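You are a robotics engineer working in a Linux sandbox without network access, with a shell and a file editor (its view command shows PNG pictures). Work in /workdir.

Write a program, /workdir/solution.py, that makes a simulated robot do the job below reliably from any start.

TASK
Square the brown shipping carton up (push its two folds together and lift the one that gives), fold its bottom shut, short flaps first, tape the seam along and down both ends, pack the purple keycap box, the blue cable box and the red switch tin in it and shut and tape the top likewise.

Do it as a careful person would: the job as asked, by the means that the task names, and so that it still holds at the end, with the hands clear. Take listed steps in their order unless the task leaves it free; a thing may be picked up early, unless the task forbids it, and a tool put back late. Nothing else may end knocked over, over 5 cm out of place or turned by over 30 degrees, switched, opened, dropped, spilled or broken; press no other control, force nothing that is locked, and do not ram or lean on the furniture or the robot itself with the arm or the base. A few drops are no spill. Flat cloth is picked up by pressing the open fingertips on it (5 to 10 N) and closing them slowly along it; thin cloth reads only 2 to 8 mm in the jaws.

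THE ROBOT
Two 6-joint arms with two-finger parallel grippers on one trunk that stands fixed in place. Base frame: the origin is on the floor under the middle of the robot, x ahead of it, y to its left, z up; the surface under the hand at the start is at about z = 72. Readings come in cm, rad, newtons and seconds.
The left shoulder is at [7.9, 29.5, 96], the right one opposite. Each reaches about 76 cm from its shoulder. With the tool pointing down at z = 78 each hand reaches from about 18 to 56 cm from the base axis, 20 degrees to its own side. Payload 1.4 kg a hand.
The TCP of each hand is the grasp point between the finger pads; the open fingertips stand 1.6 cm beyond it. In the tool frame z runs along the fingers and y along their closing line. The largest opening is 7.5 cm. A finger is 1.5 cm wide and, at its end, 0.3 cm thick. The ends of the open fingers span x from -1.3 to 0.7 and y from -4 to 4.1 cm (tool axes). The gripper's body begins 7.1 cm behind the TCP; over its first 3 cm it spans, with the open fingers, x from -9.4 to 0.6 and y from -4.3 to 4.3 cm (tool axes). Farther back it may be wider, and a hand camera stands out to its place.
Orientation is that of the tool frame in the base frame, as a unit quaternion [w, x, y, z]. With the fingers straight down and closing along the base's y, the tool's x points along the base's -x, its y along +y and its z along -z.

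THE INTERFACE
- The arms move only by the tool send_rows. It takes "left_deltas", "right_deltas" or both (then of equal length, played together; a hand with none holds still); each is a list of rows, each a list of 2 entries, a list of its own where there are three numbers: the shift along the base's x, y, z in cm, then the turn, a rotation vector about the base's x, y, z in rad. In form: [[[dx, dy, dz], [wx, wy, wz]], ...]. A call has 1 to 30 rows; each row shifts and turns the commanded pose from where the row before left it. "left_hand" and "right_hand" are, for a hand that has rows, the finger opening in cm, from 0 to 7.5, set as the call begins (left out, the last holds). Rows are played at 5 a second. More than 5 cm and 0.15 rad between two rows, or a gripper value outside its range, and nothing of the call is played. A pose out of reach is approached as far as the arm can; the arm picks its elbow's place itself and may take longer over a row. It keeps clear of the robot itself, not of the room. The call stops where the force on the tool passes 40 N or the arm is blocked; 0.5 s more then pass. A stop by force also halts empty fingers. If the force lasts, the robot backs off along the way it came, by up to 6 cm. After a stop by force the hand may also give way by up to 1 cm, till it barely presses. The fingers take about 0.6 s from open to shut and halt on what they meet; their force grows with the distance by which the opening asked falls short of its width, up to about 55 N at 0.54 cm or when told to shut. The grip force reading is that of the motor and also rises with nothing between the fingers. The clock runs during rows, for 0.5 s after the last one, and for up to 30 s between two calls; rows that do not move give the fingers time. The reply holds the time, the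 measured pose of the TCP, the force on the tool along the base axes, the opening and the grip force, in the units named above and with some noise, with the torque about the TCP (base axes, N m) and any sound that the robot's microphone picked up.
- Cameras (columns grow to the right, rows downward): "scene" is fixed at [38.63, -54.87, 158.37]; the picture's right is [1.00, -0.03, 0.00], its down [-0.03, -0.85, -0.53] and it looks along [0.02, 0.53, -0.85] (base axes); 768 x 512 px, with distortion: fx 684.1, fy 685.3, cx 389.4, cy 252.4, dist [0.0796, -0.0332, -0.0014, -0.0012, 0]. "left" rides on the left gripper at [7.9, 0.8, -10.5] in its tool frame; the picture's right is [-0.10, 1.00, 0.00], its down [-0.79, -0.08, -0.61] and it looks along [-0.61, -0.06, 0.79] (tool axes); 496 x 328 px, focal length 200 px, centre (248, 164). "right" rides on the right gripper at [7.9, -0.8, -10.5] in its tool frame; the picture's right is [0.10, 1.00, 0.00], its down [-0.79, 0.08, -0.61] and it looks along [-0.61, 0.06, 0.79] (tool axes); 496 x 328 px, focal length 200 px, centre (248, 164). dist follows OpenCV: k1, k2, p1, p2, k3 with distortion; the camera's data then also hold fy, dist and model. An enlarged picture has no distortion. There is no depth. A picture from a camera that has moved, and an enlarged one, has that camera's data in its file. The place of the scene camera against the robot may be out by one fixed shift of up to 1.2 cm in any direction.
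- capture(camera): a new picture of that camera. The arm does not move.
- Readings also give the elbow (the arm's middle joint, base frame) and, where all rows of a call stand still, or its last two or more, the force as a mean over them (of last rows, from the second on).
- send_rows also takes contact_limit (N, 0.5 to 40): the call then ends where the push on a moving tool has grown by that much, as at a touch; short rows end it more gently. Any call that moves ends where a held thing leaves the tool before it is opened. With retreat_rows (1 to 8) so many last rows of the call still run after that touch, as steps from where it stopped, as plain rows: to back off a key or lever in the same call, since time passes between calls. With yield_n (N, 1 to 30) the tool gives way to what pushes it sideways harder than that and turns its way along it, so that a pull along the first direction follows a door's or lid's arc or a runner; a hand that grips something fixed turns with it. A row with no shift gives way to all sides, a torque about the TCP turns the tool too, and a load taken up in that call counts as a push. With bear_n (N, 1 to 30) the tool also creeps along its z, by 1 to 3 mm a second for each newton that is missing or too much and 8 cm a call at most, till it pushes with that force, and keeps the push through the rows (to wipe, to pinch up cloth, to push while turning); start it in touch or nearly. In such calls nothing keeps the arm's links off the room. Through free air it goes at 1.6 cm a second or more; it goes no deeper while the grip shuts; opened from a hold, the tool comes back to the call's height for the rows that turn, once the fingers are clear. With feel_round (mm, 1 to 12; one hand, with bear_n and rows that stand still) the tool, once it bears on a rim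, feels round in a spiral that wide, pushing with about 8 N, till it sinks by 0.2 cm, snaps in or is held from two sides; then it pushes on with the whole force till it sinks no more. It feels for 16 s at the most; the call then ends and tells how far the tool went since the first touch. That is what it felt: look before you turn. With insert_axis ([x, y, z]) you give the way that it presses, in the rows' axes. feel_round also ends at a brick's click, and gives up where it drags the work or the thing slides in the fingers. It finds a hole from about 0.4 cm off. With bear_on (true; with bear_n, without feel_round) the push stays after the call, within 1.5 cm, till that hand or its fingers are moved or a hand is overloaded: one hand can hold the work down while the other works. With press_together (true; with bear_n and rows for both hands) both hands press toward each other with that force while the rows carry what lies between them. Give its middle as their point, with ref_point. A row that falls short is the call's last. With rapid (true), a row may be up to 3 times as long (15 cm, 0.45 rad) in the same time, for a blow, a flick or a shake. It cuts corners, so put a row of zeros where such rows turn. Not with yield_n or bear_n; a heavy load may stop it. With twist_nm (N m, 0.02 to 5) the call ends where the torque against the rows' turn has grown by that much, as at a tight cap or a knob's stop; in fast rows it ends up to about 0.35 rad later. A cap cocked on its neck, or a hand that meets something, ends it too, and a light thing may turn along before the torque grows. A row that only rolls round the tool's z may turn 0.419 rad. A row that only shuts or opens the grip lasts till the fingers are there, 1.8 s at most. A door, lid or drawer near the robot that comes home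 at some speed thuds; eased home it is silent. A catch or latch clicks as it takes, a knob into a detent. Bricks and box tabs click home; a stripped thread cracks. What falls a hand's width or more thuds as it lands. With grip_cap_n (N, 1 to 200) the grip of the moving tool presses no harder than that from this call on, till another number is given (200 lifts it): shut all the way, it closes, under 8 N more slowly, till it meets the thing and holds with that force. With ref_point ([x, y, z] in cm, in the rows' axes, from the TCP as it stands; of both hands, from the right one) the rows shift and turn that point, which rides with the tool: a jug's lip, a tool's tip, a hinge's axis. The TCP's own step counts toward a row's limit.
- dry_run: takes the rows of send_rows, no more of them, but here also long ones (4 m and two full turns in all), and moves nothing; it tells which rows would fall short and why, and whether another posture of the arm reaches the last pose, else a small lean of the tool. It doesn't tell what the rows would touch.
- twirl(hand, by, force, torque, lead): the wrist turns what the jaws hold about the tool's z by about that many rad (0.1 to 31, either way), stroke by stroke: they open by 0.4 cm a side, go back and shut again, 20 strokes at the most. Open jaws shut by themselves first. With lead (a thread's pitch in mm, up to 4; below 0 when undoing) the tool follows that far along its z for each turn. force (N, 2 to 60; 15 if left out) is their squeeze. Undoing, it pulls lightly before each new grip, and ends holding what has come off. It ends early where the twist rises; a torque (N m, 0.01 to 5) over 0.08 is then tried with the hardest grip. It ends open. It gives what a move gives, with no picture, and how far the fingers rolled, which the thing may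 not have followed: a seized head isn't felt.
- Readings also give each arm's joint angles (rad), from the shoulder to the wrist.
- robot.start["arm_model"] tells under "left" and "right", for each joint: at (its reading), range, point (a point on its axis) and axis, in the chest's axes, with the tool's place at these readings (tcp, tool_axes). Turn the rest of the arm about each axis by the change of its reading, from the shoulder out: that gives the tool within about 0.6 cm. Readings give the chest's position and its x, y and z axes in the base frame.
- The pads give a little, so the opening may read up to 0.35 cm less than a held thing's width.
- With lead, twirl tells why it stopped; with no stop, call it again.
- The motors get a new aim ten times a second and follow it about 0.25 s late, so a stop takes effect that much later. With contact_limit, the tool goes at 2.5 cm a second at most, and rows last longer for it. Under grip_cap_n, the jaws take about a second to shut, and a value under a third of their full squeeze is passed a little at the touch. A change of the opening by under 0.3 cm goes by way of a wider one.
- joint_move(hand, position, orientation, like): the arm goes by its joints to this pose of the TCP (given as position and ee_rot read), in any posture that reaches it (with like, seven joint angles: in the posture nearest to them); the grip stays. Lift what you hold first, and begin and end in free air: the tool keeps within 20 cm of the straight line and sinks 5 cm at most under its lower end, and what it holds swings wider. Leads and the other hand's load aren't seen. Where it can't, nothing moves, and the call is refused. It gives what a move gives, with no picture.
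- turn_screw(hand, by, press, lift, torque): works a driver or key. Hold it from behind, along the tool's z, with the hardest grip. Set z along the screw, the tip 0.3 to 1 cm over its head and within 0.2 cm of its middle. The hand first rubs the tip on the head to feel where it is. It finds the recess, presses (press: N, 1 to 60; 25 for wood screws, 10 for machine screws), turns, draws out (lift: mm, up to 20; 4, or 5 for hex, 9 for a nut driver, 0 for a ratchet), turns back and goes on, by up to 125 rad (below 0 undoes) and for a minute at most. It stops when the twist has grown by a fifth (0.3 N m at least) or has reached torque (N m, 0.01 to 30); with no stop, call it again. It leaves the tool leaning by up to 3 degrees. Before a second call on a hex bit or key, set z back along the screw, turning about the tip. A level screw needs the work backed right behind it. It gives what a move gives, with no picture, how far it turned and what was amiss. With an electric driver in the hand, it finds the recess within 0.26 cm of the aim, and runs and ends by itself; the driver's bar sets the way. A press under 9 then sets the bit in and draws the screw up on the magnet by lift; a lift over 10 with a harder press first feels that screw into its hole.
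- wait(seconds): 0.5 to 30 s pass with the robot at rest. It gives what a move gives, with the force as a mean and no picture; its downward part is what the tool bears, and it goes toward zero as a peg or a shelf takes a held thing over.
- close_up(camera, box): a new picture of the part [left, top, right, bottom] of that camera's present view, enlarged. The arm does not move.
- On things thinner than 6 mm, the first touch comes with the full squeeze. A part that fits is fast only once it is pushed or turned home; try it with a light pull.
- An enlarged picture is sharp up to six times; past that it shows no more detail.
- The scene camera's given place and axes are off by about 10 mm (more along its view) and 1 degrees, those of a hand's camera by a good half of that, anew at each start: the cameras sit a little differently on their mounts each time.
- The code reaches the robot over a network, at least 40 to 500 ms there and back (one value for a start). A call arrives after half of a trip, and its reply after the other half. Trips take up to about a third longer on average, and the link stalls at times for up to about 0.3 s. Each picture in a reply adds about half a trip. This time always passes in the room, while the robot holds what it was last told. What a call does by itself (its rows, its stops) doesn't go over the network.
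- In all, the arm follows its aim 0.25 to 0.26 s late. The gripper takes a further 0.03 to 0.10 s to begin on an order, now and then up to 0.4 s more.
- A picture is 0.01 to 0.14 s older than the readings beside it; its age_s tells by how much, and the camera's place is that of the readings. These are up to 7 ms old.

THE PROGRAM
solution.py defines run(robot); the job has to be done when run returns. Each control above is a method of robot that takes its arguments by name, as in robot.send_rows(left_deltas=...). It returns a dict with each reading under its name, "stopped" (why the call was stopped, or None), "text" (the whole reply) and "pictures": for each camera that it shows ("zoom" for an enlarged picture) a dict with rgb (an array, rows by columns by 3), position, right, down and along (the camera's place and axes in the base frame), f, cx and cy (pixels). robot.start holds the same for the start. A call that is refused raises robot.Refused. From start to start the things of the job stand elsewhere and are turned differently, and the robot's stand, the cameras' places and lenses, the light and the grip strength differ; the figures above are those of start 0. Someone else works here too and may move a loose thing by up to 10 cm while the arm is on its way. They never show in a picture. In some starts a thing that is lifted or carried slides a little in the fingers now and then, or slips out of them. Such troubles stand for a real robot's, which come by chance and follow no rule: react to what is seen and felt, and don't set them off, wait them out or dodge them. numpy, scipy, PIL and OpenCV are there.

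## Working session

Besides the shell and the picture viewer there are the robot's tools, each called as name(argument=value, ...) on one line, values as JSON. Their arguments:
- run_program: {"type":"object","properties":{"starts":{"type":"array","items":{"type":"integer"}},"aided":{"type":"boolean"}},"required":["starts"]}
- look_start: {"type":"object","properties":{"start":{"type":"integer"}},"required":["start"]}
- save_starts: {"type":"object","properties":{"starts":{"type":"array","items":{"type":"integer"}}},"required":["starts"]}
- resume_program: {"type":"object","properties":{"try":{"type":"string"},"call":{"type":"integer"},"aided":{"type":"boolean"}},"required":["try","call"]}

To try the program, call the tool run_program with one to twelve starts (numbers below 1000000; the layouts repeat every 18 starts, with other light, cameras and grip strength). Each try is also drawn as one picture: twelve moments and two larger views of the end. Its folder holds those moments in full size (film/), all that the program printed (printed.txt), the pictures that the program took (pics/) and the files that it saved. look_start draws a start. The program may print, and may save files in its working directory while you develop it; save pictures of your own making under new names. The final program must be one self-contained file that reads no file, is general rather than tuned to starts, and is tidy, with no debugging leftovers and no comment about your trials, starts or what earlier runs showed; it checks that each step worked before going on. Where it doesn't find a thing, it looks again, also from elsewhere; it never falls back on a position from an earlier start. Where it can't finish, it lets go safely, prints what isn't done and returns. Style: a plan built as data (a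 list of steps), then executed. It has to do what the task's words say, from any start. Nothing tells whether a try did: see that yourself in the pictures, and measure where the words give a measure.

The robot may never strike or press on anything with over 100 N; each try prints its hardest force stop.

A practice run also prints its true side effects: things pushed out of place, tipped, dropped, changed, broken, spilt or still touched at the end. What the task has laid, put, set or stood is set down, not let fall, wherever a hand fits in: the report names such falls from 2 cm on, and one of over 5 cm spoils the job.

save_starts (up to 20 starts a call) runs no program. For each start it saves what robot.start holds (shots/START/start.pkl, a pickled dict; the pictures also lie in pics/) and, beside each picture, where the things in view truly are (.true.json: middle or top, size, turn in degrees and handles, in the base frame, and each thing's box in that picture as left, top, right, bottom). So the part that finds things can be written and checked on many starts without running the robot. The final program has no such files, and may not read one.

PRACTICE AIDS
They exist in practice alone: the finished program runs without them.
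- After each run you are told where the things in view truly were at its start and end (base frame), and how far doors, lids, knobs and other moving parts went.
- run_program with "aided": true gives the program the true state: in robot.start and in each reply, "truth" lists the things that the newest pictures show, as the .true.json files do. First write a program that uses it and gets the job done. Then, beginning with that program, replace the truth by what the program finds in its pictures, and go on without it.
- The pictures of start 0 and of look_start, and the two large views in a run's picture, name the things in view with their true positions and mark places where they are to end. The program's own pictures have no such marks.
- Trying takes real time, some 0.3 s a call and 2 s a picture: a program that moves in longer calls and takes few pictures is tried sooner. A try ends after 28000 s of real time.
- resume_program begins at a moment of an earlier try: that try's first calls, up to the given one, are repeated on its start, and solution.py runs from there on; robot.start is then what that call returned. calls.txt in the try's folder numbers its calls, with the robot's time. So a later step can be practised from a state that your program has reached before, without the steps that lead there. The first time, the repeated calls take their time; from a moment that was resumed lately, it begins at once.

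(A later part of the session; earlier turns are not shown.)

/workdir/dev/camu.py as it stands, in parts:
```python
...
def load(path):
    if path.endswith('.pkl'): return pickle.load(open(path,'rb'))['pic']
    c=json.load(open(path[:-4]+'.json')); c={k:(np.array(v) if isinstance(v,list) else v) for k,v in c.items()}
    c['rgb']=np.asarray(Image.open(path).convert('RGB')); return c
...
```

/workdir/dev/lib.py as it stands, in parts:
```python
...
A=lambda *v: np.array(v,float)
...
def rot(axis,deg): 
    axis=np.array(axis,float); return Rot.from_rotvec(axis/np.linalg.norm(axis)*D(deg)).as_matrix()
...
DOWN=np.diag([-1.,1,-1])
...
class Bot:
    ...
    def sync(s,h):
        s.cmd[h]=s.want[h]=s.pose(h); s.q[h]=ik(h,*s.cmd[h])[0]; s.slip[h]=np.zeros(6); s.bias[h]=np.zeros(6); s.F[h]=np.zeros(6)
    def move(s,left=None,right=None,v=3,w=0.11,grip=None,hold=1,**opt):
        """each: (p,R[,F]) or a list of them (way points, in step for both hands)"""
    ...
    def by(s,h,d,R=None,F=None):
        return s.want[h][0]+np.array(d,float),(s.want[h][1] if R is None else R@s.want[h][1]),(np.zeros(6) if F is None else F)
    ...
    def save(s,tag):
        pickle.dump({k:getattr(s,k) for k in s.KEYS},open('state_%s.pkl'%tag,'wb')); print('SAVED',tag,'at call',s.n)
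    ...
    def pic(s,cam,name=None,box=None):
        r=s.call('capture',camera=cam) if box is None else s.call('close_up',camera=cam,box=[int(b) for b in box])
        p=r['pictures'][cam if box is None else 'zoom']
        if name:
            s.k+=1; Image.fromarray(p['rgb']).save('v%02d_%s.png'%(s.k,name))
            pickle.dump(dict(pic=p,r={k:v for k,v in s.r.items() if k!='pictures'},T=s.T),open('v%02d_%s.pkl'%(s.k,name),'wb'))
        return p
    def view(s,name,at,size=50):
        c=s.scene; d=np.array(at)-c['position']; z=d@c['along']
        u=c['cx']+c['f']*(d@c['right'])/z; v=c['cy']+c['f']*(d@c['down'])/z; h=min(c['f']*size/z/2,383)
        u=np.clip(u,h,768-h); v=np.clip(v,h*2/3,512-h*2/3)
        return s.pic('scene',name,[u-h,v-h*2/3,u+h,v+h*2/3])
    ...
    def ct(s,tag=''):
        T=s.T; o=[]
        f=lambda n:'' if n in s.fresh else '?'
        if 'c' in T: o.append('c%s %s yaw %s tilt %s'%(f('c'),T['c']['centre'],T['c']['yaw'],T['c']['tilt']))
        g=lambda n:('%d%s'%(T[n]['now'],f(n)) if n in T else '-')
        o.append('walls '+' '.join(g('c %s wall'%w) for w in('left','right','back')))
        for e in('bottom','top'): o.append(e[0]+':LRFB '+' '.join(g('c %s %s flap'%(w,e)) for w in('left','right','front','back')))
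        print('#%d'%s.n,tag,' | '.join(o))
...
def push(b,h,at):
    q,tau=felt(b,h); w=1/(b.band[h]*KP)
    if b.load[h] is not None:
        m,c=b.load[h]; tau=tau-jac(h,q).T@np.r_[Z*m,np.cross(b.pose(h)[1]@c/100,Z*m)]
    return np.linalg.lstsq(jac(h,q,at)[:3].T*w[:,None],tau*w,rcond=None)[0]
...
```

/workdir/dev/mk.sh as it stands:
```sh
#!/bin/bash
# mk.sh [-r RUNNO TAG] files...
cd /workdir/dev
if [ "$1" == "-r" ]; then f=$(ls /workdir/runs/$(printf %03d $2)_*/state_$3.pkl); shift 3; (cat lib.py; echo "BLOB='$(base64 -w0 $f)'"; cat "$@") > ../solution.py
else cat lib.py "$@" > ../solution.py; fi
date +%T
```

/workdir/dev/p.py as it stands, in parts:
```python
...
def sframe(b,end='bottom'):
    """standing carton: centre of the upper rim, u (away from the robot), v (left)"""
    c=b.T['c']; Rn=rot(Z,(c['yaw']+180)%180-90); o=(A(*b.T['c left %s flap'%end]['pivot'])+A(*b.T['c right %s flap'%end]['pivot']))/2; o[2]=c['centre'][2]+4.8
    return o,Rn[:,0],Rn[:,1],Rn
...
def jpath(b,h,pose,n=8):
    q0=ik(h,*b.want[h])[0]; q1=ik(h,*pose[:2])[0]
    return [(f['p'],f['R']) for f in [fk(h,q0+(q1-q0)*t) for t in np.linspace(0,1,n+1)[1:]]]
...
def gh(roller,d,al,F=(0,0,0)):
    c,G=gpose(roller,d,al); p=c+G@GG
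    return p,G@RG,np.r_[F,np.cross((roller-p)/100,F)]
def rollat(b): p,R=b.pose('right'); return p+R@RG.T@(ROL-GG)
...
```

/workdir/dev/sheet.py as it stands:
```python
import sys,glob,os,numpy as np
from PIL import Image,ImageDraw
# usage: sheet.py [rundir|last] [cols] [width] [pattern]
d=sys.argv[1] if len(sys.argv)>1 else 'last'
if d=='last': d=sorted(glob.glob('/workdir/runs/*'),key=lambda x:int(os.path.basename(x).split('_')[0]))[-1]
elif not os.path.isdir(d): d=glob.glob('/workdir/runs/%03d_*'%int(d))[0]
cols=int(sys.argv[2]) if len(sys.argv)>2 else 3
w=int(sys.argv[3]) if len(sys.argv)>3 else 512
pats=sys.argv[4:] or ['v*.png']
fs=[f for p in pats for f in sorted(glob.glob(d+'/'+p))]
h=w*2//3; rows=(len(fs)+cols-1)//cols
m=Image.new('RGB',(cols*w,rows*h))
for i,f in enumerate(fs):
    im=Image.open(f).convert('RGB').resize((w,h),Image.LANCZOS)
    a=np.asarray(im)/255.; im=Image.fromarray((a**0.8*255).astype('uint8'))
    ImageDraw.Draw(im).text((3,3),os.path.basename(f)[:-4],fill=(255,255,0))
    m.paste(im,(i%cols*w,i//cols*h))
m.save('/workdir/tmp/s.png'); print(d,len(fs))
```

resume_program(try="runs/032_start2", call=108, aided=true)

```text
start 2: the program ran to its end; ended at 314 s after 18 calls; force stops 0; side effects: order carton back bottom is still touched; order carton front bottom is still touched; order tape gun is still touched; order tape gun does not stay where it was left; picture: runs/033_start2/film.png
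truly, at the start (base frame, cm): brown shipping carton middle [45.0, -8.3, 73.1], turned -93.0 degrees; purple keycap box middle [39.6, 21.6, 74.4], turned -46.0 degrees; brown shipping carton inside top [40.8, -8.1, 80.7], turned -93.0 degrees; blue cable box middle [66.3, 14.8, 74.7], turned -93.0 degrees; red switch tin middle [58.4, 8.2, 75.0], turned -68.0 degrees; folded purple t-shirt middle [39.5, 59.9, 75.1], turned -89.0 degrees; folded purple t-shirt middle [39.2, 60.2, 73.0], turned -91.0 degrees; brown shipping carton front bottom flap middle [36.4, -7.8, 73.1], turned to 0.0 degrees (shut 90.0, open 0.0); brown shipping carton left bottom flap middle [36.9, -4.9, 73.7], turned to 0.0 degrees (shut 90.0, open 0.0); brown shipping carton back bottom flap middle [35.6, -22.8, 74.0], turned to 0.0 degrees (shut 90.0, open 0.0); brown shipping carton left wall middle [45.1, -5.2, 73.7], turned to 2.0 degrees (shut 90.0, open 0.0); brown shipping carton back wall middle [44.3, -23.2, 74.0], turned to 178.0 degrees (shut 90.0, open 0.0); packing board middle [47.6, -15.9, 72.4], turned -93.0 degrees; brown shipping carton left top flap middle [53.4, -5.6, 73.7], turned to 0.0 degrees (shut 90.0, open 0.0); brown shipping carton front top flap middle [53.6, -8.7, 73.1], turned to 0.0 degrees (shut 90.0, open 0.0); brown shipping carton back top flap middle [52.9, -23.6, 74.0], turned to 0.0 degrees (shut 90.0, open 0.0)
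truly, at the end (base frame, cm): brown shipping carton middle [39.0, -11.1, 85.3], turned -86.0 degrees; purple keycap box middle [39.6, 21.6, 74.4], turned -46.0 degrees; blue cable box middle [66.3, 14.7, 74.7], turned -93.0 degrees; red switch tin middle [58.9, 9.2, 75.0], turned -65.0 degrees; brown shipping carton left bottom flap middle [46.2, -3.7, 89.7], turned to 90.0 degrees (shut 90.0, open 0.0); red tape gun middle [48.3, -35.1, 95.5], turned 95.0 degrees; brown shipping carton left wall middle [46.0, 0.1, 85.3], turned to 90.0 degrees (shut 90.0, open 0.0); brown shipping carton back bottom flap middle [50.5, -10.4, 90.3], turned to 86.8 degrees (shut 90.0, open 0.0); brown shipping carton front bottom flap middle [42.8, -10.8, 90.1], turned to 90.3 degrees (shut 90.0, open 0.0); brown shipping carton back wall middle [54.3, -10.1, 85.3], turned to 90.0 degrees (shut 90.0, open 0.0); brown shipping carton right bottom flap middle [47.1, -17.5, 89.7], turned to 90.0 degrees (shut 90.0, open 0.0); brown shipping carton left top flap middle [46.0, 0.0, 77.0], turned to 1.1 degrees (shut 90.0, open 0.0); brown shipping carton back top flap middle [54.1, -10.1, 76.7], turned to 3.5 degrees (shut 90.0, open 0.0); brown shipping carton front top flap middle [39.0, -11.1, 76.7], turned to -0.4 degrees (shut 90.0, open 0.0); brown shipping carton right wall middle [47.3, -21.3, 85.3], turned to 90.0 degrees (shut 90.0, open 0.0); packing board middle [47.6, -15.9, 72.4], turned -93.0 degrees
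truly, parts that move: brown shipping carton front bottom flap turns from 90 (shut) to 0 (open) degrees: 0 at the start, -1.5 to 90.3 on the way, 90.3 at the end; brown shipping carton left bottom flap turns from 90 (shut) to 0 (open) degrees: 0 at the start, 0 to 100.2 on the way, 90 at the end; brown shipping carton back bottom flap turns from 90 (shut) to 0 (open) degrees: 0 at the start, -1.8 to 87.2 on the way, 86.8 at the end; brown shipping carton left wall turns from 90 (shut) to 0 (open) degrees: 2 at the start, 2 to 91.3 on the way, 90 at the end; brown shipping carton back wall turns from 90 (shut) to 0 (open) degrees: 178 at the start, 88.7 to 178 on the way, 90 at the end; brown shipping carton left top flap turns from 90 (shut) to 0 (open) degrees: 0 at the start, 0 to 1.3 on the way, 1.1 at the end; brown shipping carton front top flap turns from 90 (shut) to 0 (open) degrees: 0 at the start, -0.4 to 2 on the way, -0.4 at the end; brown shipping carton back top flap turns from 90 (shut) to 0 (open) degrees: 0 at the start, 0 to 5.7 on the way, 3.5 at the end
#117 gun R [ 44.77 -53.87  75.3 ] err [-0.17 -0.32 -0.2 ] [-0. -0. -0.] F [-0.1  0.9  3.4] gap 2.21 56.1
#117  gun [46.6, -48.5, 75.8] 51.0 0
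#118 up R [ 44.85 -53.73  86.9 ] err [-0.09 -0.18 -0.6 ] [ 0.  1. -0.] F [ 0.8  1.7 -5.8] gap 2.18 56.2
#118  r e [-0.69  0.32 -3.16] dq(mrad) [-11. -51. -26.  15.  43. -16.] tau [-0.83 -2.38 -1.38  0.08  0.24  0.01] F [ 0.8  1.7 -5.8]
#119  gun [46.6, -48.7, 87.1] 51.0 2
#120 att R [ 49.24 -44.39 106.33] err [-0.   -0.33 -0.54] [ 0.  1. -1.] F [ 2.3 -2.2 -3.5] gap 2.18 55.8
#120  r e [-0.04 -0.47 -3.82] dq(mrad) [  1. -39.  -6. -96.  28.   0.] tau [ 0.68 -1.85 -1.05 -0.52  0.52  0.09] F [ 2.3 -2.2 -3.5]
{'name': 'red tape gun', 'centre': [48.8, -44.4, 100.7], 'size': [30.7, 12.5, 5.8], 'yaw': 95.0, 'tilt': 89, 'foot_top_z': [84.1, 117.3], 'handles': [[49.0, -46.4, 110.0]]}
(array([ 48.94, -44.07, 101.56]), array([[-0.02,  0.07, -1.  ],
       [ 0.34, -0.94, -0.07],
       [-0.94, -0.34,  0.  ]]))
#126  gun [48.3, -35.1, 95.5] 95.0 90
[ 48.32 -35.09  96.06]
#126  c [39.0, -11.1, 85.3] yaw -86.0 tilt 90 | walls 90 90 90 | b:LRFB 90 90 90 86 | t:LRFB 1 0? 0 3
SAVED a at call 126
```

```bash
cd /workdir/dev; python3 sheet.py last 3 512
```

```text
/workdir/runs/033_start2 5
```

View /workdir/tmp/s.png

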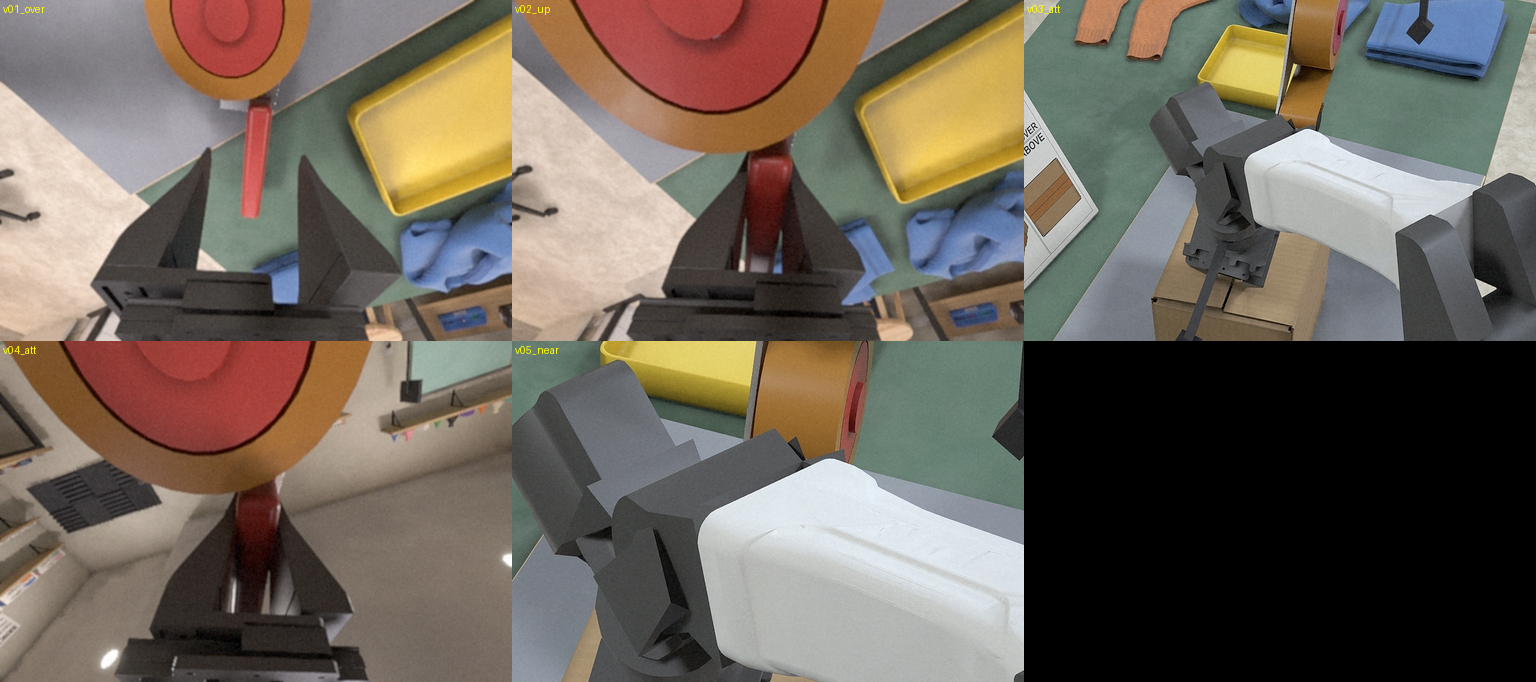

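```bash
cd /workdir/dev; cat > e13.py <<'E'
def run(robot):
    b=Bot(robot); b.pic('scene'); o,u,v,Rn=sframe(b); b.load['right']=(4.6,b.load['right'][1]); b.bias['right']*=0
    def g(*P,v_=1):
        b.move(right=[gh(o+v*s+Z*z,v,al,v*fs+Z*fz) for s,z,al,fs,fz in P],v=v_,hold=2)
        r=rollat(b); print(b.n,P[-1],'at',(r-o)@Rn,'F',push(b,'right',r)@Rn,b.T['c']['centre'],b.T['c']['yaw'],b.T['c']['tilt'])
    g((-13.5,-5.5,20,0,0)); g((-12.07,-5.5,20,4,0)); g((-12.07,-2.5,20,4,2)); g((-12.07,0,20,4,3)); g((-11.7,1.1,20,4,-1),(-10.8,1.42,20,3,-5))
    g((-7,1.42,20,3,-5)); g((-3,1.42,20,3,-5)); g((1,1.42,20,3,-5)); b.ct(); b.save('a')
    b.move(left=[b.by('left',Z*3+v*2),b.by('left',Z*5+v*14)]); b.move(left=(o+v*24+Z*8,Rn@rot(X,-50)@rot(Z,90)@DOWN)); b.pic('left','l'); b.view('mid',o,45); b.ct()
E
./mk.sh -r 33 a p.py e13.py
```

```text
02:08:24
```

resume_program(try="runs/033_start2", call=126, aided=true)

```text
start 2: the program crashed; ended at 338 s after 13 calls; force stops 0; side effects: order tape gun is still touched; picture: runs/034_start2/film.png
truly, at the start (base frame, cm): brown shipping carton middle [45.0, -8.3, 73.1], turned -93.0 degrees; purple keycap box middle [39.6, 21.6, 74.4], turned -46.0 degrees; brown shipping carton inside top [40.8, -8.1, 80.7], turned -93.0 degrees; blue cable box middle [66.3, 14.8, 74.7], turned -93.0 degrees; red switch tin middle [58.4, 8.2, 75.0], turned -68.0 degrees; folded purple t-shirt middle [39.5, 59.9, 75.1], turned -89.0 degrees; folded purple t-shirt middle [39.2, 60.2, 73.0], turned -91.0 degrees; brown shipping carton front bottom flap middle [36.4, -7.8, 73.1], turned to 0.0 degrees (shut 90.0, open 0.0); brown shipping carton left bottom flap middle [36.9, -4.9, 73.7], turned to 0.0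 degrees (shut 90.0, open 0.0); brown shipping carton back bottom flap middle [35.6, -22.8, 74.0], turned to 0.0 degrees (shut 90.0, open 0.0); brown shipping carton left wall middle [45.1, -5.2, 73.7], turned to 2.0 degrees (shut 90.0, open 0.0); brown shipping carton back wall middle [44.3, -23.2, 74.0], turned to 178.0 degrees (shut 90.0, open 0.0); packing board middle [47.6, -15.9, 72.4], turned -93.0 degrees; brown shipping carton left top flap middle [53.4, -5.6, 73.7], turned to 0.0 degrees (shut 90.0, open 0.0); brown shipping carton front top flap middle [53.6, -8.7, 73.1], turned to 0.0 degrees (shut 90.0, open 0.0); brown shipping carton back top flap middle [52.9, -23.6, 74.0], turned to 0.0 degrees (shut 90.0, open 0.0)
truly, at the end (base frame, cm): brown shipping carton middle [38.9, -11.1, 85.3], turned -87.0 degrees; purple keycap box middle [39.6, 21.6, 74.4], turned -46.0 degrees; brown shipping carton inside top [46.6, -10.6, 89.5], turned -87.0 degrees; blue cable box middle [66.3, 14.7, 74.7], turned -93.0 degrees; red switch tin middle [59.0, 9.2, 75.0], turned -65.0 degrees; red tape gun middle [47.1, -17.8, 102.5], turned 97.0 degrees; brown shipping carton left wall middle [46.0, 0.1, 85.3], turned to 90.1 degrees (shut 90.0, open 0.0); brown shipping carton back bottom flap middle [50.5, -10.4, 90.1], turned to 90.3 degrees (shut 90.0, open 0.0); brown shipping carton left bottom flap middle [46.2, -3.8, 89.7], turned to 90.0 degrees (shut 90.0, open 0.0); brown shipping carton front bottom flap middle [42.8, -10.9, 90.1], turned to 90.3 degrees (shut 90.0, open 0.0); brown shipping carton right wall middle [47.3, -21.3, 85.3], turned to 90.1 degrees (shut 90.0, open 0.0); brown shipping carton back wall middle [54.3, -10.1, 85.3], turned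 to 89.9 degrees (shut 90.0, open 0.0); brown shipping carton front top flap middle [39.0, -11.1, 76.7], turned to 0.2 degrees (shut 90.0, open 0.0); packing board middle [47.6, -15.9, 72.4], turned -93.0 degrees
truly, parts that move: brown shipping carton front bottom flap turns from 90 (shut) to 0 (open) degrees: 0 at the start, 0 to 90.3 on the way, 90.3 at the end; brown shipping carton left bottom flap turns from 90 (shut) to 0 (open) degrees: 0 at the start, 0 to 90 on the way, 90 at the end; brown shipping carton back bottom flap turns from 90 (shut) to 0 (open) degrees: 0 at the start, 0 to 90.3 on the way, 90.3 at the end; brown shipping carton left wall turns from 90 (shut) to 0 (open) degrees: 2 at the start, 2 to 90.1 on the way, 90.1 at the end; brown shipping carton back wall turns from 90 (shut) to 0 (open) degrees: 178 at the start, 89.9 to 178 on the way, 89.9 at the end; brown shipping carton left top flap turns from 90 (shut) to 0 (open) degrees: 0 at the start, 0 to 1.1 on the way, 1.1 at the end; brown shipping carton front top flap turns from 90 (shut) to 0 (open) degrees: 0 at the start, -0.5 to 0.9 on the way, 0.2 at the end; brown shipping carton back top flap turns from 90 (shut) to 0 (open) degrees: 0 at the start, 0 to 0 on the way, 0 at the end
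129 (-13.5, -5.5, 20, 0, 0) at [  0.46 -13.29  -4.8 ] F [-0.65 -0.36  0.46] [39.0, -11.1, 85.3] -86.0 90
130 (-12.07, -5.5, 20, 4, 0) at [  0.39 -11.99  -5.05] F [-0.72  3.71  0.3 ] [39.0, -11.1, 85.3] -86.0 90
  [131] heard: rip
131 (-12.07, -2.5, 20, 4, 2) at [  1.63 -11.92  -0.36] F [-2.79  3.19  1.27] [39.0, -11.1, 85.3] -86.0 90
  [132] heard: rip
132 (-12.07, 0, 20, 4, 3) at [ 0.47 -7.94  3.39] F [-4.23 -2.08  2.36] [39.0, -11.1, 85.3] -87.0 90
133 (-10.8, 1.42, 20, 3, -5) at [-1.15 -7.65  1.6 ] F [-2.14 -1.13 -3.56] [39.0, -11.1, 85.3] -87.0 90
  [134] heard: rip
134 (-7, 1.42, 20, 3, -5) at [-1.06 -4.6   1.58] F [ 0.17  0.88 -5.02] [39.0, -11.1, 85.3] -87.0 90
  [135] heard: rip
135 (-3, 1.42, 20, 3, -5) at [-0.98 -0.83  1.7 ] F [ 0.16  1.03 -4.73] [39.0, -11.1, 85.3] -87.0 90
  [136] heard: rip
136 (1, 1.42, 20, 3, -5) at [-0.57  3.03  1.76] F [ 0.97  1.69 -5.55] [39.0, -11.1, 85.3] -87.0 90
#136  c [39.0, -11.1, 85.3] yaw -87.0 tilt 90 | walls 90 90 90 | b:LRFB 90 90 90 90 | t:LRFB 1 0? 0 3?
SAVED a at call 136
  !IK left [44.64 10.98 97.08] [-0.29  0.13  1.92  0.62 -0.66  2.16] -0.1
  [138] left hand out of reach, approached as far as the arm can: row 18 (row 18: joint 6 at its end (1 is at the shoulder); short by 0.4 cm and 0.14 rad)
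#138 STOP L [44.1  14.76 94.19] err [-0.88  1.42 -3.91] [-12.  92.  86.] F [-0.7 -1.5  1. ] gap 2.98 0.0
#138 STOP R [ 47.44 -17.62 108.13] err [-0.11  1.55 -0.16] [3. 1. 3.] F [-3.2 -1.9 -0.2] gap 2.18 56.3
#138  c [38.9, -11.1, 85.3] yaw -87.0 tilt 90 | walls 90 90 89 | b:LRFB 90 90 90 90 | t:LRFB 1 0 0 3?
Traceback (most recent call last):
  File "solution.py", line 363, in run
    b.move(left=[b.by('left',Z*3+v*2),b.by('left',Z*5+v*14)]); b.move(left=(o+v*24+Z*8,Rn@rot(X,-50)@rot(Z,90)@DOWN)); b.pic('left','l'); b.view('mid',o,45); b.ct()
                                                               ~~~~~~^^^^^^^^^^^^^^^^^^^^^^^^^^^^^^^^^^^^^^^^^^^^^^^^
  File "solution.py", line 127, in move
    return s.play(paths,grip,**opt)
           ~~~~~~^^^^^^^^^^^^^^^^^^
  File "solution.py", line 105, in play
    s.st('STOP'); s.ct(); s.pic('scene','stop'); raise RuntimeError('stop')
                                                 ^^^^^^^^^^^^^^^^^^^^^^^^^^
RuntimeError: stop
```

```bash
cd /workdir/dev; python3 sheet.py last 2 700
```

```text
/workdir/runs/034_start2 1
```

View /workdir/tmp/s.png

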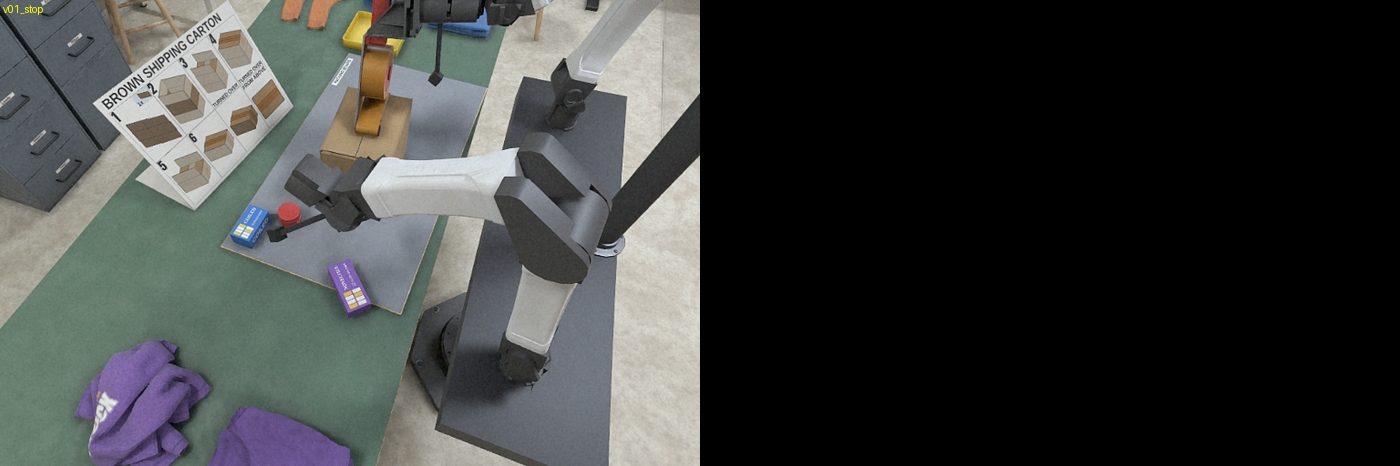

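```bash
cd /workdir/dev
cat > e13.py <<'E'
def run(robot):
    b=Bot(robot); b.pic('scene'); o,u,v,Rn=sframe(b)
    def g(*P,v_=1):
        b.move(right=[gh(o+v*s+Z*z,v,al,v*fs+Z*fz) for s,z,al,fs,fz in P],v=v_,hold=2)
        r=rollat(b); print(b.n,P[-1],'at',(r-o)@Rn,'F',push(b,'right',r)@Rn,b.T['c']['centre'],b.T['c']['yaw'],b.T['c']['tilt'])
    b.move(left=[b.by('left',Z*3+v*2),b.by('left',Z*5+v*14)]); b.move(left=jpath(b,'left',(A(20,56,98),rot(Z,60)@DOWN))); b.view('mid',o,35); b.ct()
    g((6,1.42,10,1,-7)); g((9,1.42,-20,1,-7)); b.save('a'); g((9.5,1.42,-55,1,-7)); b.view('a',o+v*8,35)
    g((10.8,1.42,-55,1,-3),(11.7,1,-55,.5,-2),(12.2,0,-55,0,-1.5)); b.view('b',o+v*8,35)
    g((12.2,-3,-55,0,-1.5)); g((12.2,-6,-55,0,-1.5)); b.view('c',o+v*8,35)
    for al in(-45,-35,-25,-15): g((12.3,-6.5,al,0,-2.5))
    b.view('d',o+v*8,35)
    g((15,-7,-15,0,0)); b.view('e',o+v*8,35); g((20,-3,-15,0,0)); b.view('f',o+v*8,35)
E
./mk.sh -r 34 a p.py e13.py
```

```text
02:11:55
```

resume_program(try="runs/034_start2", call=136, aided=true)

```text
start 2: the program ran to its end; ended at 375 s after 23 calls; force stops 0; side effects: order tape gun is still touched; picture: runs/035_start2/film.png
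truly, at the start (base frame, cm): brown shipping carton middle [45.0, -8.3, 73.1], turned -93.0 degrees; purple keycap box middle [39.6, 21.6, 74.4], turned -46.0 degrees; brown shipping carton inside top [40.8, -8.1, 80.7], turned -93.0 degrees; blue cable box middle [66.3, 14.8, 74.7], turned -93.0 degrees; red switch tin middle [58.4, 8.2, 75.0], turned -68.0 degrees; folded purple t-shirt middle [39.5, 59.9, 75.1], turned -89.0 degrees; folded purple t-shirt middle [39.2, 60.2, 73.0], turned -91.0 degrees; brown shipping carton front bottom flap middle [36.4, -7.8, 73.1], turned to 0.0 degrees (shut 90.0, open 0.0); brown shipping carton left bottom flap middle [36.9, -4.9, 73.7], turned to 0.0 degrees (shut 90.0, open 0.0); brown shipping carton back bottom flap middle [35.6, -22.8, 74.0], turned to 0.0 degrees (shut 90.0, open 0.0); brown shipping carton left wall middle [45.1, -5.2, 73.7], turned to 2.0 degrees (shut 90.0, open 0.0); brown shipping carton back wall middle [44.3, -23.2, 74.0], turned to 178.0 degrees (shut 90.0, open 0.0); packing board middle [47.6, -15.9, 72.4], turned -93.0 degrees; brown shipping carton left top flap middle [53.4, -5.6, 73.7], turned to 0.0 degrees (shut 90.0, open 0.0); brown shipping carton front top flap middle [53.6, -8.7, 73.1], turned to 0.0 degrees (shut 90.0, open 0.0); brown shipping carton back top flap middle [52.9, -23.6, 74.0], turned to 0.0 degrees (shut 90.0, open 0.0)
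truly, at the end (base frame, cm): brown shipping carton middle [39.1, -15.5, 85.3], turned -86.0 degrees; purple keycap box middle [39.6, 21.6, 74.4], turned -46.0 degrees; brown shipping carton inside top [46.7, -14.9, 89.5], turned -86.0 degrees; blue cable box middle [66.3, 14.7, 74.7], turned -93.0 degrees; red switch tin middle [59.0, 9.2, 75.0], turned -65.0 degrees; red tape gun middle [46.1, 8.2, 102.0], turned -81.0 degrees; brown shipping carton left bottom flap middle [46.2, -8.1, 89.7], turned to 90.0 degrees (shut 90.0, open 0.0); brown shipping carton left wall middle [45.9, -4.2, 85.3], turned to 90.1 degrees (shut 90.0, open 0.0); brown shipping carton back bottom flap middle [50.6, -14.6, 90.1], turned to 90.1 degrees (shut 90.0, open 0.0); folded purple t-shirt middle [39.5, 59.9, 75.1], turned -89.0 degrees; brown shipping carton front bottom flap middle [42.9, -15.2, 90.1], turned to 90.3 degrees (shut 90.0, open 0.0); folded purple t-shirt middle [39.2, 60.2, 73.0], turned -91.0 degrees; brown shipping carton left top flap middle [45.9, -4.3, 77.1], turned to 1.1 degrees (shut 90.0, open 0.0); brown shipping carton back wall middle [54.4, -14.3, 85.3], turned to 89.9 degrees (shut 90.0, open 0.0); brown shipping carton front top flap middle [39.1, -15.5, 76.7], turned to 0.7 degrees (shut 90.0, open 0.0); brown shipping carton right wall middle [47.6, -25.5, 85.3], turned to 90.1 degrees (shut 90.0, open 0.0)
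truly, parts that move: brown shipping carton front bottom flap turns from 90 (shut) to 0 (open) degrees: 0 at the start, 0 to 90.3 on the way, 90.3 at the end; brown shipping carton left bottom flap turns from 90 (shut) to 0 (open) degrees: 0 at the start, 0 to 90 on the way, 90 at the end; brown shipping carton back bottom flap turns from 90 (shut) to 0 (open) degrees: 0 at the start, 0 to 90.3 on the way, 90.1 at the end; brown shipping carton left wall turns from 90 (shut) to 0 (open) degrees: 2 at the start, 2 to 90.1 on the way, 90.1 at the end; brown shipping carton back wall turns from 90 (shut) to 0 (open) degrees: 178 at the start, 89.9 to 178 on the way, 89.9 at the end; brown shipping carton left top flap turns from 90 (shut) to 0 (open) degrees: 0 at the start, 0 to 1.1 on the way, 1.1 at the end; brown shipping carton front top flap turns from 90 (shut) to 0 (open) degrees: 0 at the start, -0.5 to 0.7 on the way, 0.7 at the end; brown shipping carton back top flap turns from 90 (shut) to 0 (open) degrees: 0 at the start, 0 to 1.3 on the way, 1.2 at the end
#141  c [39.0, -11.1, 85.3] yaw -87.0 tilt 90 | walls 90 90 89 | b:LRFB 90 90 90 90 | t:LRFB 1? 0? 0 3?
  [142] heard: rip, rip
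142 (6, 1.42, 10, 1, -7) at [-0.08  7.5   1.67] F [-0.67 -0.51 -6.33] [39.0, -11.1, 85.3] -87.0 90
  [143] heard: rip
143 (9, 1.42, -20, 1, -7) at [ 0.41 10.44  1.64] F [-0.87  0.21 -6.69] [38.9, -11.1, 85.3] -87.0 90
SAVED a at call 143
  [144] heard: rip
144 (9.5, 1.42, -55, 1, -7) at [ 0.57 12.38 -0.32] F [-0.38 -0.61 -4.53] [38.9, -11.1, 85.3] -87.0 90
146 (12.2, 0, -55, 0, -1.5) at [ 0.21 12.76 -0.84] F [-0.91  0.14 -0.26] [38.9, -11.1, 85.3] -87.0 90
148 (12.2, -3, -55, 0, -1.5) at [ 0.02 12.77 -3.52] F [-0.47  0.47  0.26] [38.9, -11.1, 85.3] -87.0 90
149 (12.2, -6, -55, 0, -1.5) at [-0.05 12.81 -6.56] F [-0.19  0.2  -0.07] [38.9, -11.1, 85.3] -87.0 90
151 (12.3, -6.5, -45, 0, -2.5) at [ 0.15 12.64 -7.81] F [ 0.21 -0.14 -1.77] [38.9, -11.4, 85.3] -86.0 90
152 (12.3, -6.5, -35, 0, -2.5) at [ 0.01 13.01 -7.8 ] F [ 0.81 -0.51 -2.21] [38.9, -12.1, 85.3] -86.0 90
153 (12.3, -6.5, -25, 0, -2.5) at [-0.21 12.86 -7.64] F [ 1.29 -0.44 -2.52] [39.0, -13.9, 85.3] -85.0 90
154 (12.3, -6.5, -15, 0, -2.5) at [-0.22 12.95 -7.11] F [ 2.24 -0.25 -4.23] [39.1, -15.5, 85.3] -86.0 90
  [156] heard: snap
156 (15, -7, -15, 0, 0) at [ 0.05 15.46 -6.71] F [-0.03 -0.17 -0.78] [39.1, -15.5, 85.3] -86.0 90
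158 (20, -3, -15, 0, 0) at [ 0.23 20.39 -2.57] F [-0.4  -0.02 -1.9 ] [39.1, -15.5, 85.3] -86.0 90
```

```bash
cd /workdir/dev; python3 sheet.py last 3 560
```

```text
/workdir/runs/035_start2 7
```

View /workdir/tmp/s.png

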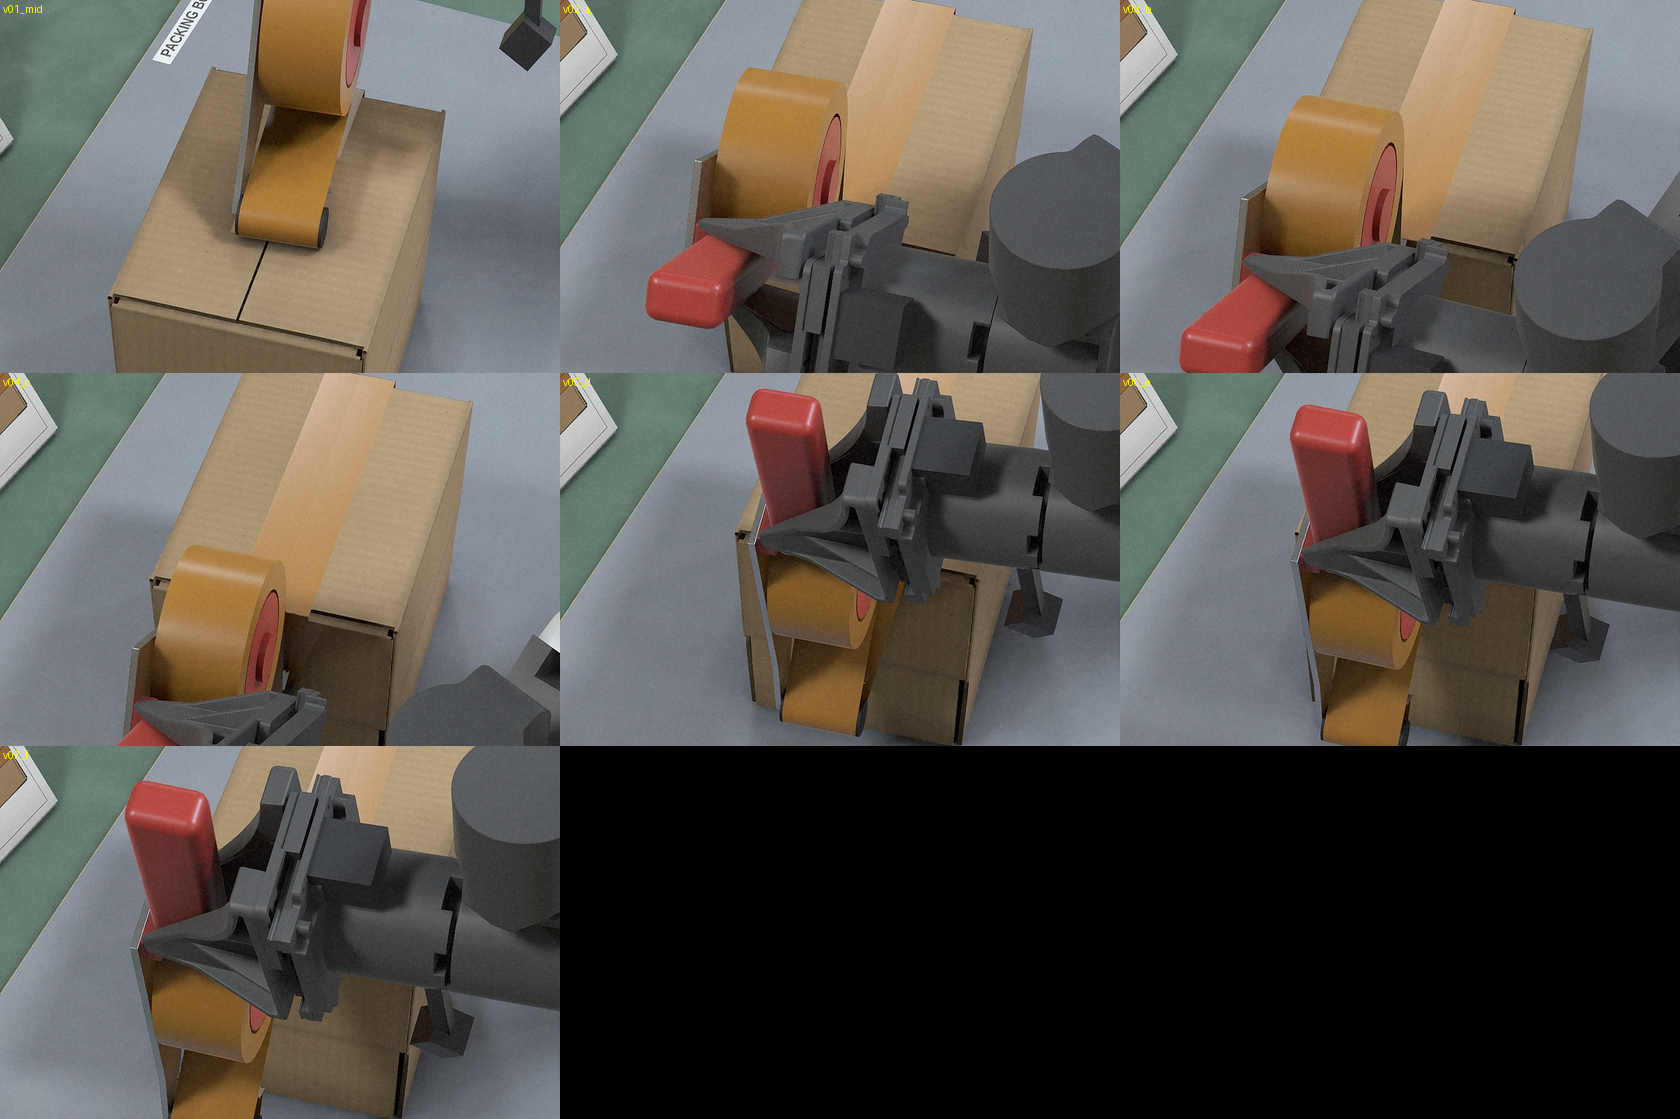

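```bash
cd /workdir/dev; cat > e13.py <<'E'
def run(robot):
    b=Bot(robot); b.pic('scene'); o,u,v,Rn=sframe(b); b.sync('right')
    b.move(right=[gh(o+v*20+Z*8,v,-10),gh(o-v*28+Z*8,v,10)]); b.view('f',o+v*8,35)
    b.move(left=jpath(b,'left',(o+v*15+Z*0,Rn@rot(X,-20)@rot(Z,-90)@DOWN))); b.pic('left','l')
    b.move(right=gh(o-v*30+Z*-5,v,60));b.pic('right','r')
E
./mk.sh -r 35 a p.py e13.py
```

```text
02:16:07
```

resume_program(try="runs/035_start2", call=158, aided=true)

```text
start 2: the program ran to its end; ended at 393 s after 8 calls; force stops 0; side effects: order tape gun is still touched; picture: runs/036_start2/film.png
truly, at the start (base frame, cm): brown shipping carton middle [45.0, -8.3, 73.1], turned -93.0 degrees; purple keycap box middle [39.6, 21.6, 74.4], turned -46.0 degrees; brown shipping carton inside top [40.8, -8.1, 80.7], turned -93.0 degrees; blue cable box middle [66.3, 14.8, 74.7], turned -93.0 degrees; red switch tin middle [58.4, 8.2, 75.0], turned -68.0 degrees; folded purple t-shirt middle [39.5, 59.9, 75.1], turned -89.0 degrees; folded purple t-shirt middle [39.2, 60.2, 73.0], turned -91.0 degrees; brown shipping carton front bottom flap middle [36.4, -7.8, 73.1], turned to 0.0 degrees (shut 90.0, open 0.0); brown shipping carton left bottom flap middle [36.9, -4.9, 73.7], turned to 0.0 degrees (shut 90.0, open 0.0); brown shipping carton back bottom flap middle [35.6, -22.8, 74.0], turned to 0.0 degrees (shut 90.0, open 0.0); brown shipping carton left wall middle [45.1, -5.2, 73.7], turned to 2.0 degrees (shut 90.0, open 0.0); brown shipping carton back wall middle [44.3, -23.2, 74.0], turned to 178.0 degrees (shut 90.0, open 0.0); packing board middle [47.6, -15.9, 72.4], turned -93.0 degrees; brown shipping carton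 left top flap middle [53.4, -5.6, 73.7], turned to 0.0 degrees (shut 90.0, open 0.0); brown shipping carton front top flap middle [53.6, -8.7, 73.1], turned to 0.0 degrees (shut 90.0, open 0.0); brown shipping carton back top flap middle [52.9, -23.6, 74.0], turned to 0.0 degrees (shut 90.0, open 0.0)
truly, at the end (base frame, cm): brown shipping carton middle [39.1, -15.5, 85.3], turned -86.0 degrees; purple keycap box middle [39.6, 21.6, 74.4], turned -46.0 degrees; brown shipping carton inside top [46.7, -14.9, 89.5], turned -86.0 degrees; blue cable box middle [66.3, 14.7, 74.7], turned -93.0 degrees; red switch tin middle [59.0, 9.2, 75.0], turned -65.0 degrees; red tape gun middle [50.2, -56.9, 89.8], turned 91.0 degrees; brown shipping carton left wall middle [45.9, -4.2, 85.3], turned to 90.1 degrees (shut 90.0, open 0.0); brown shipping carton left bottom flap middle [46.2, -8.1, 89.7], turned to 90.0 degrees (shut 90.0, open 0.0); brown shipping carton left top flap middle [45.9, -4.3, 77.1], turned to 1.1 degrees (shut 90.0, open 0.0); brown shipping carton back bottom flap middle [50.6, -14.6, 90.1], turned to 90.1 degrees (shut 90.0, open 0.0); brown shipping carton front bottom flap middle [42.9, -15.2, 90.1], turned to 90.3 degrees (shut 90.0, open 0.0); brown shipping carton back wall middle [54.4, -14.3, 85.3], turned to 89.9 degrees (shut 90.0, open 0.0); brown shipping carton back top flap middle [54.3, -14.3, 76.7], turned to 1.2 degrees (shut 90.0, open 0.0); brown shipping carton front top flap middle [39.1, -15.5, 76.7], turned to 0.7 degrees (shut 90.0, open 0.0); yellow tray middle [62.2, -65.5, 73.5], turned -90.0 degrees; packing board middle [47.6, -15.9, 72.4], turned -93.0 degrees
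truly, parts that move: brown shipping carton front bottom flap turns from 90 (shut) to 0 (open) degrees: 0 at the start, 0 to 90.3 on the way, 90.3 at the end; brown shipping carton left bottom flap turns from 90 (shut) to 0 (open) degrees: 0 at the start, 0 to 90 on the way, 90 at the end; brown shipping carton back bottom flap turns from 90 (shut) to 0 (open) degrees: 0 at the start, 0 to 90.3 on the way, 90.1 at the end; brown shipping carton left wall turns from 90 (shut) to 0 (open) degrees: 2 at the start, 2 to 90.1 on the way, 90.1 at the end; brown shipping carton back wall turns from 90 (shut) to 0 (open) degrees: 178 at the start, 89.9 to 178 on the way, 89.9 at the end; brown shipping carton left top flap turns from 90 (shut) to 0 (open) degrees: 0 at the start, 0 to 1.1 on the way, 1.1 at the end; brown shipping carton front top flap turns from 90 (shut) to 0 (open) degrees: 0 at the start, -0.3 to 0.7 on the way, 0.7 at the end; brown shipping carton back top flap turns from 90 (shut) to 0 (open) degrees: 0 at the start, 0 to 1.2 on the way, 1.2 at the end
```

```bash
cd /workdir/dev; python3 sheet.py last 2 700
```

```text
/workdir/runs/036_start2 3
```

View /workdir/tmp/s.png

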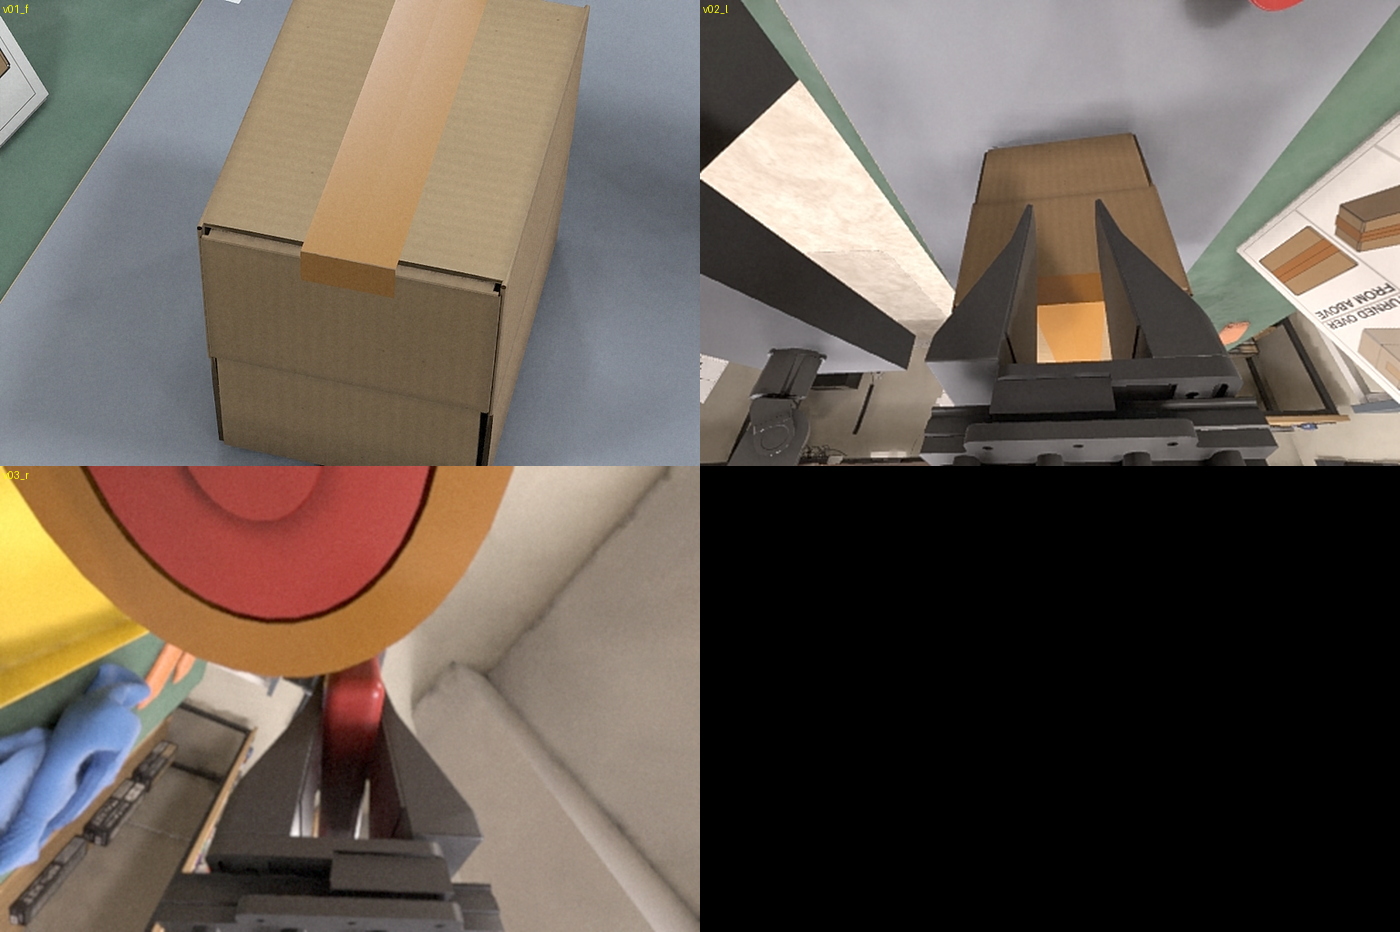

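```bash
cd /workdir/dev
cat > e13.py <<'E'
def run(robot):
    b=Bot(robot); b.pic('scene'); o,u,v,Rn=sframe(b)
    def g(*P,v_=1):
        b.move(right=[gh(o+v*s+Z*z,v,al,v*fs+Z*fz) for s,z,al,fs,fz in P],v=v_,hold=1)
        r=rollat(b); print(b.n,P[-1],'at',(r-o)@Rn,'F',push(b,'right',r)@Rn,b.T['c']['centre'],b.T['c']['yaw'],b.T['c']['tilt'])
    b.move(left=[b.by('left',Z*3+v*2),b.by('left',Z*5+v*14)]); b.move(left=jpath(b,'left',(A(20,56,98),rot(Z,60)@DOWN)))
    g((4,1.42,0,0,-6)); g((6,1.42,-70,0,-6)); g((8.5,1.42,-70,0,-5)); b.save('a')
    g((10.5,1.42,-70,0,-2),(11.4,.8,-70,0,-1),(11.4,0,-70,0,-1))
    for k in range(1,7): g((11.4-k*.5,-k,-70,0,-1))
    b.save('b')
    for k in (11,13,15,17,19,21): g((k,-6,-70,0,0))
    b.move(right=[gh(o+v*20+Z*8,v,-10),gh(o-v*28+Z*8,v,10)]); b.view('f',o+v*8,35)
E
./mk.sh -r 34 a p.py e13.py
```

```text
02:20:37
```

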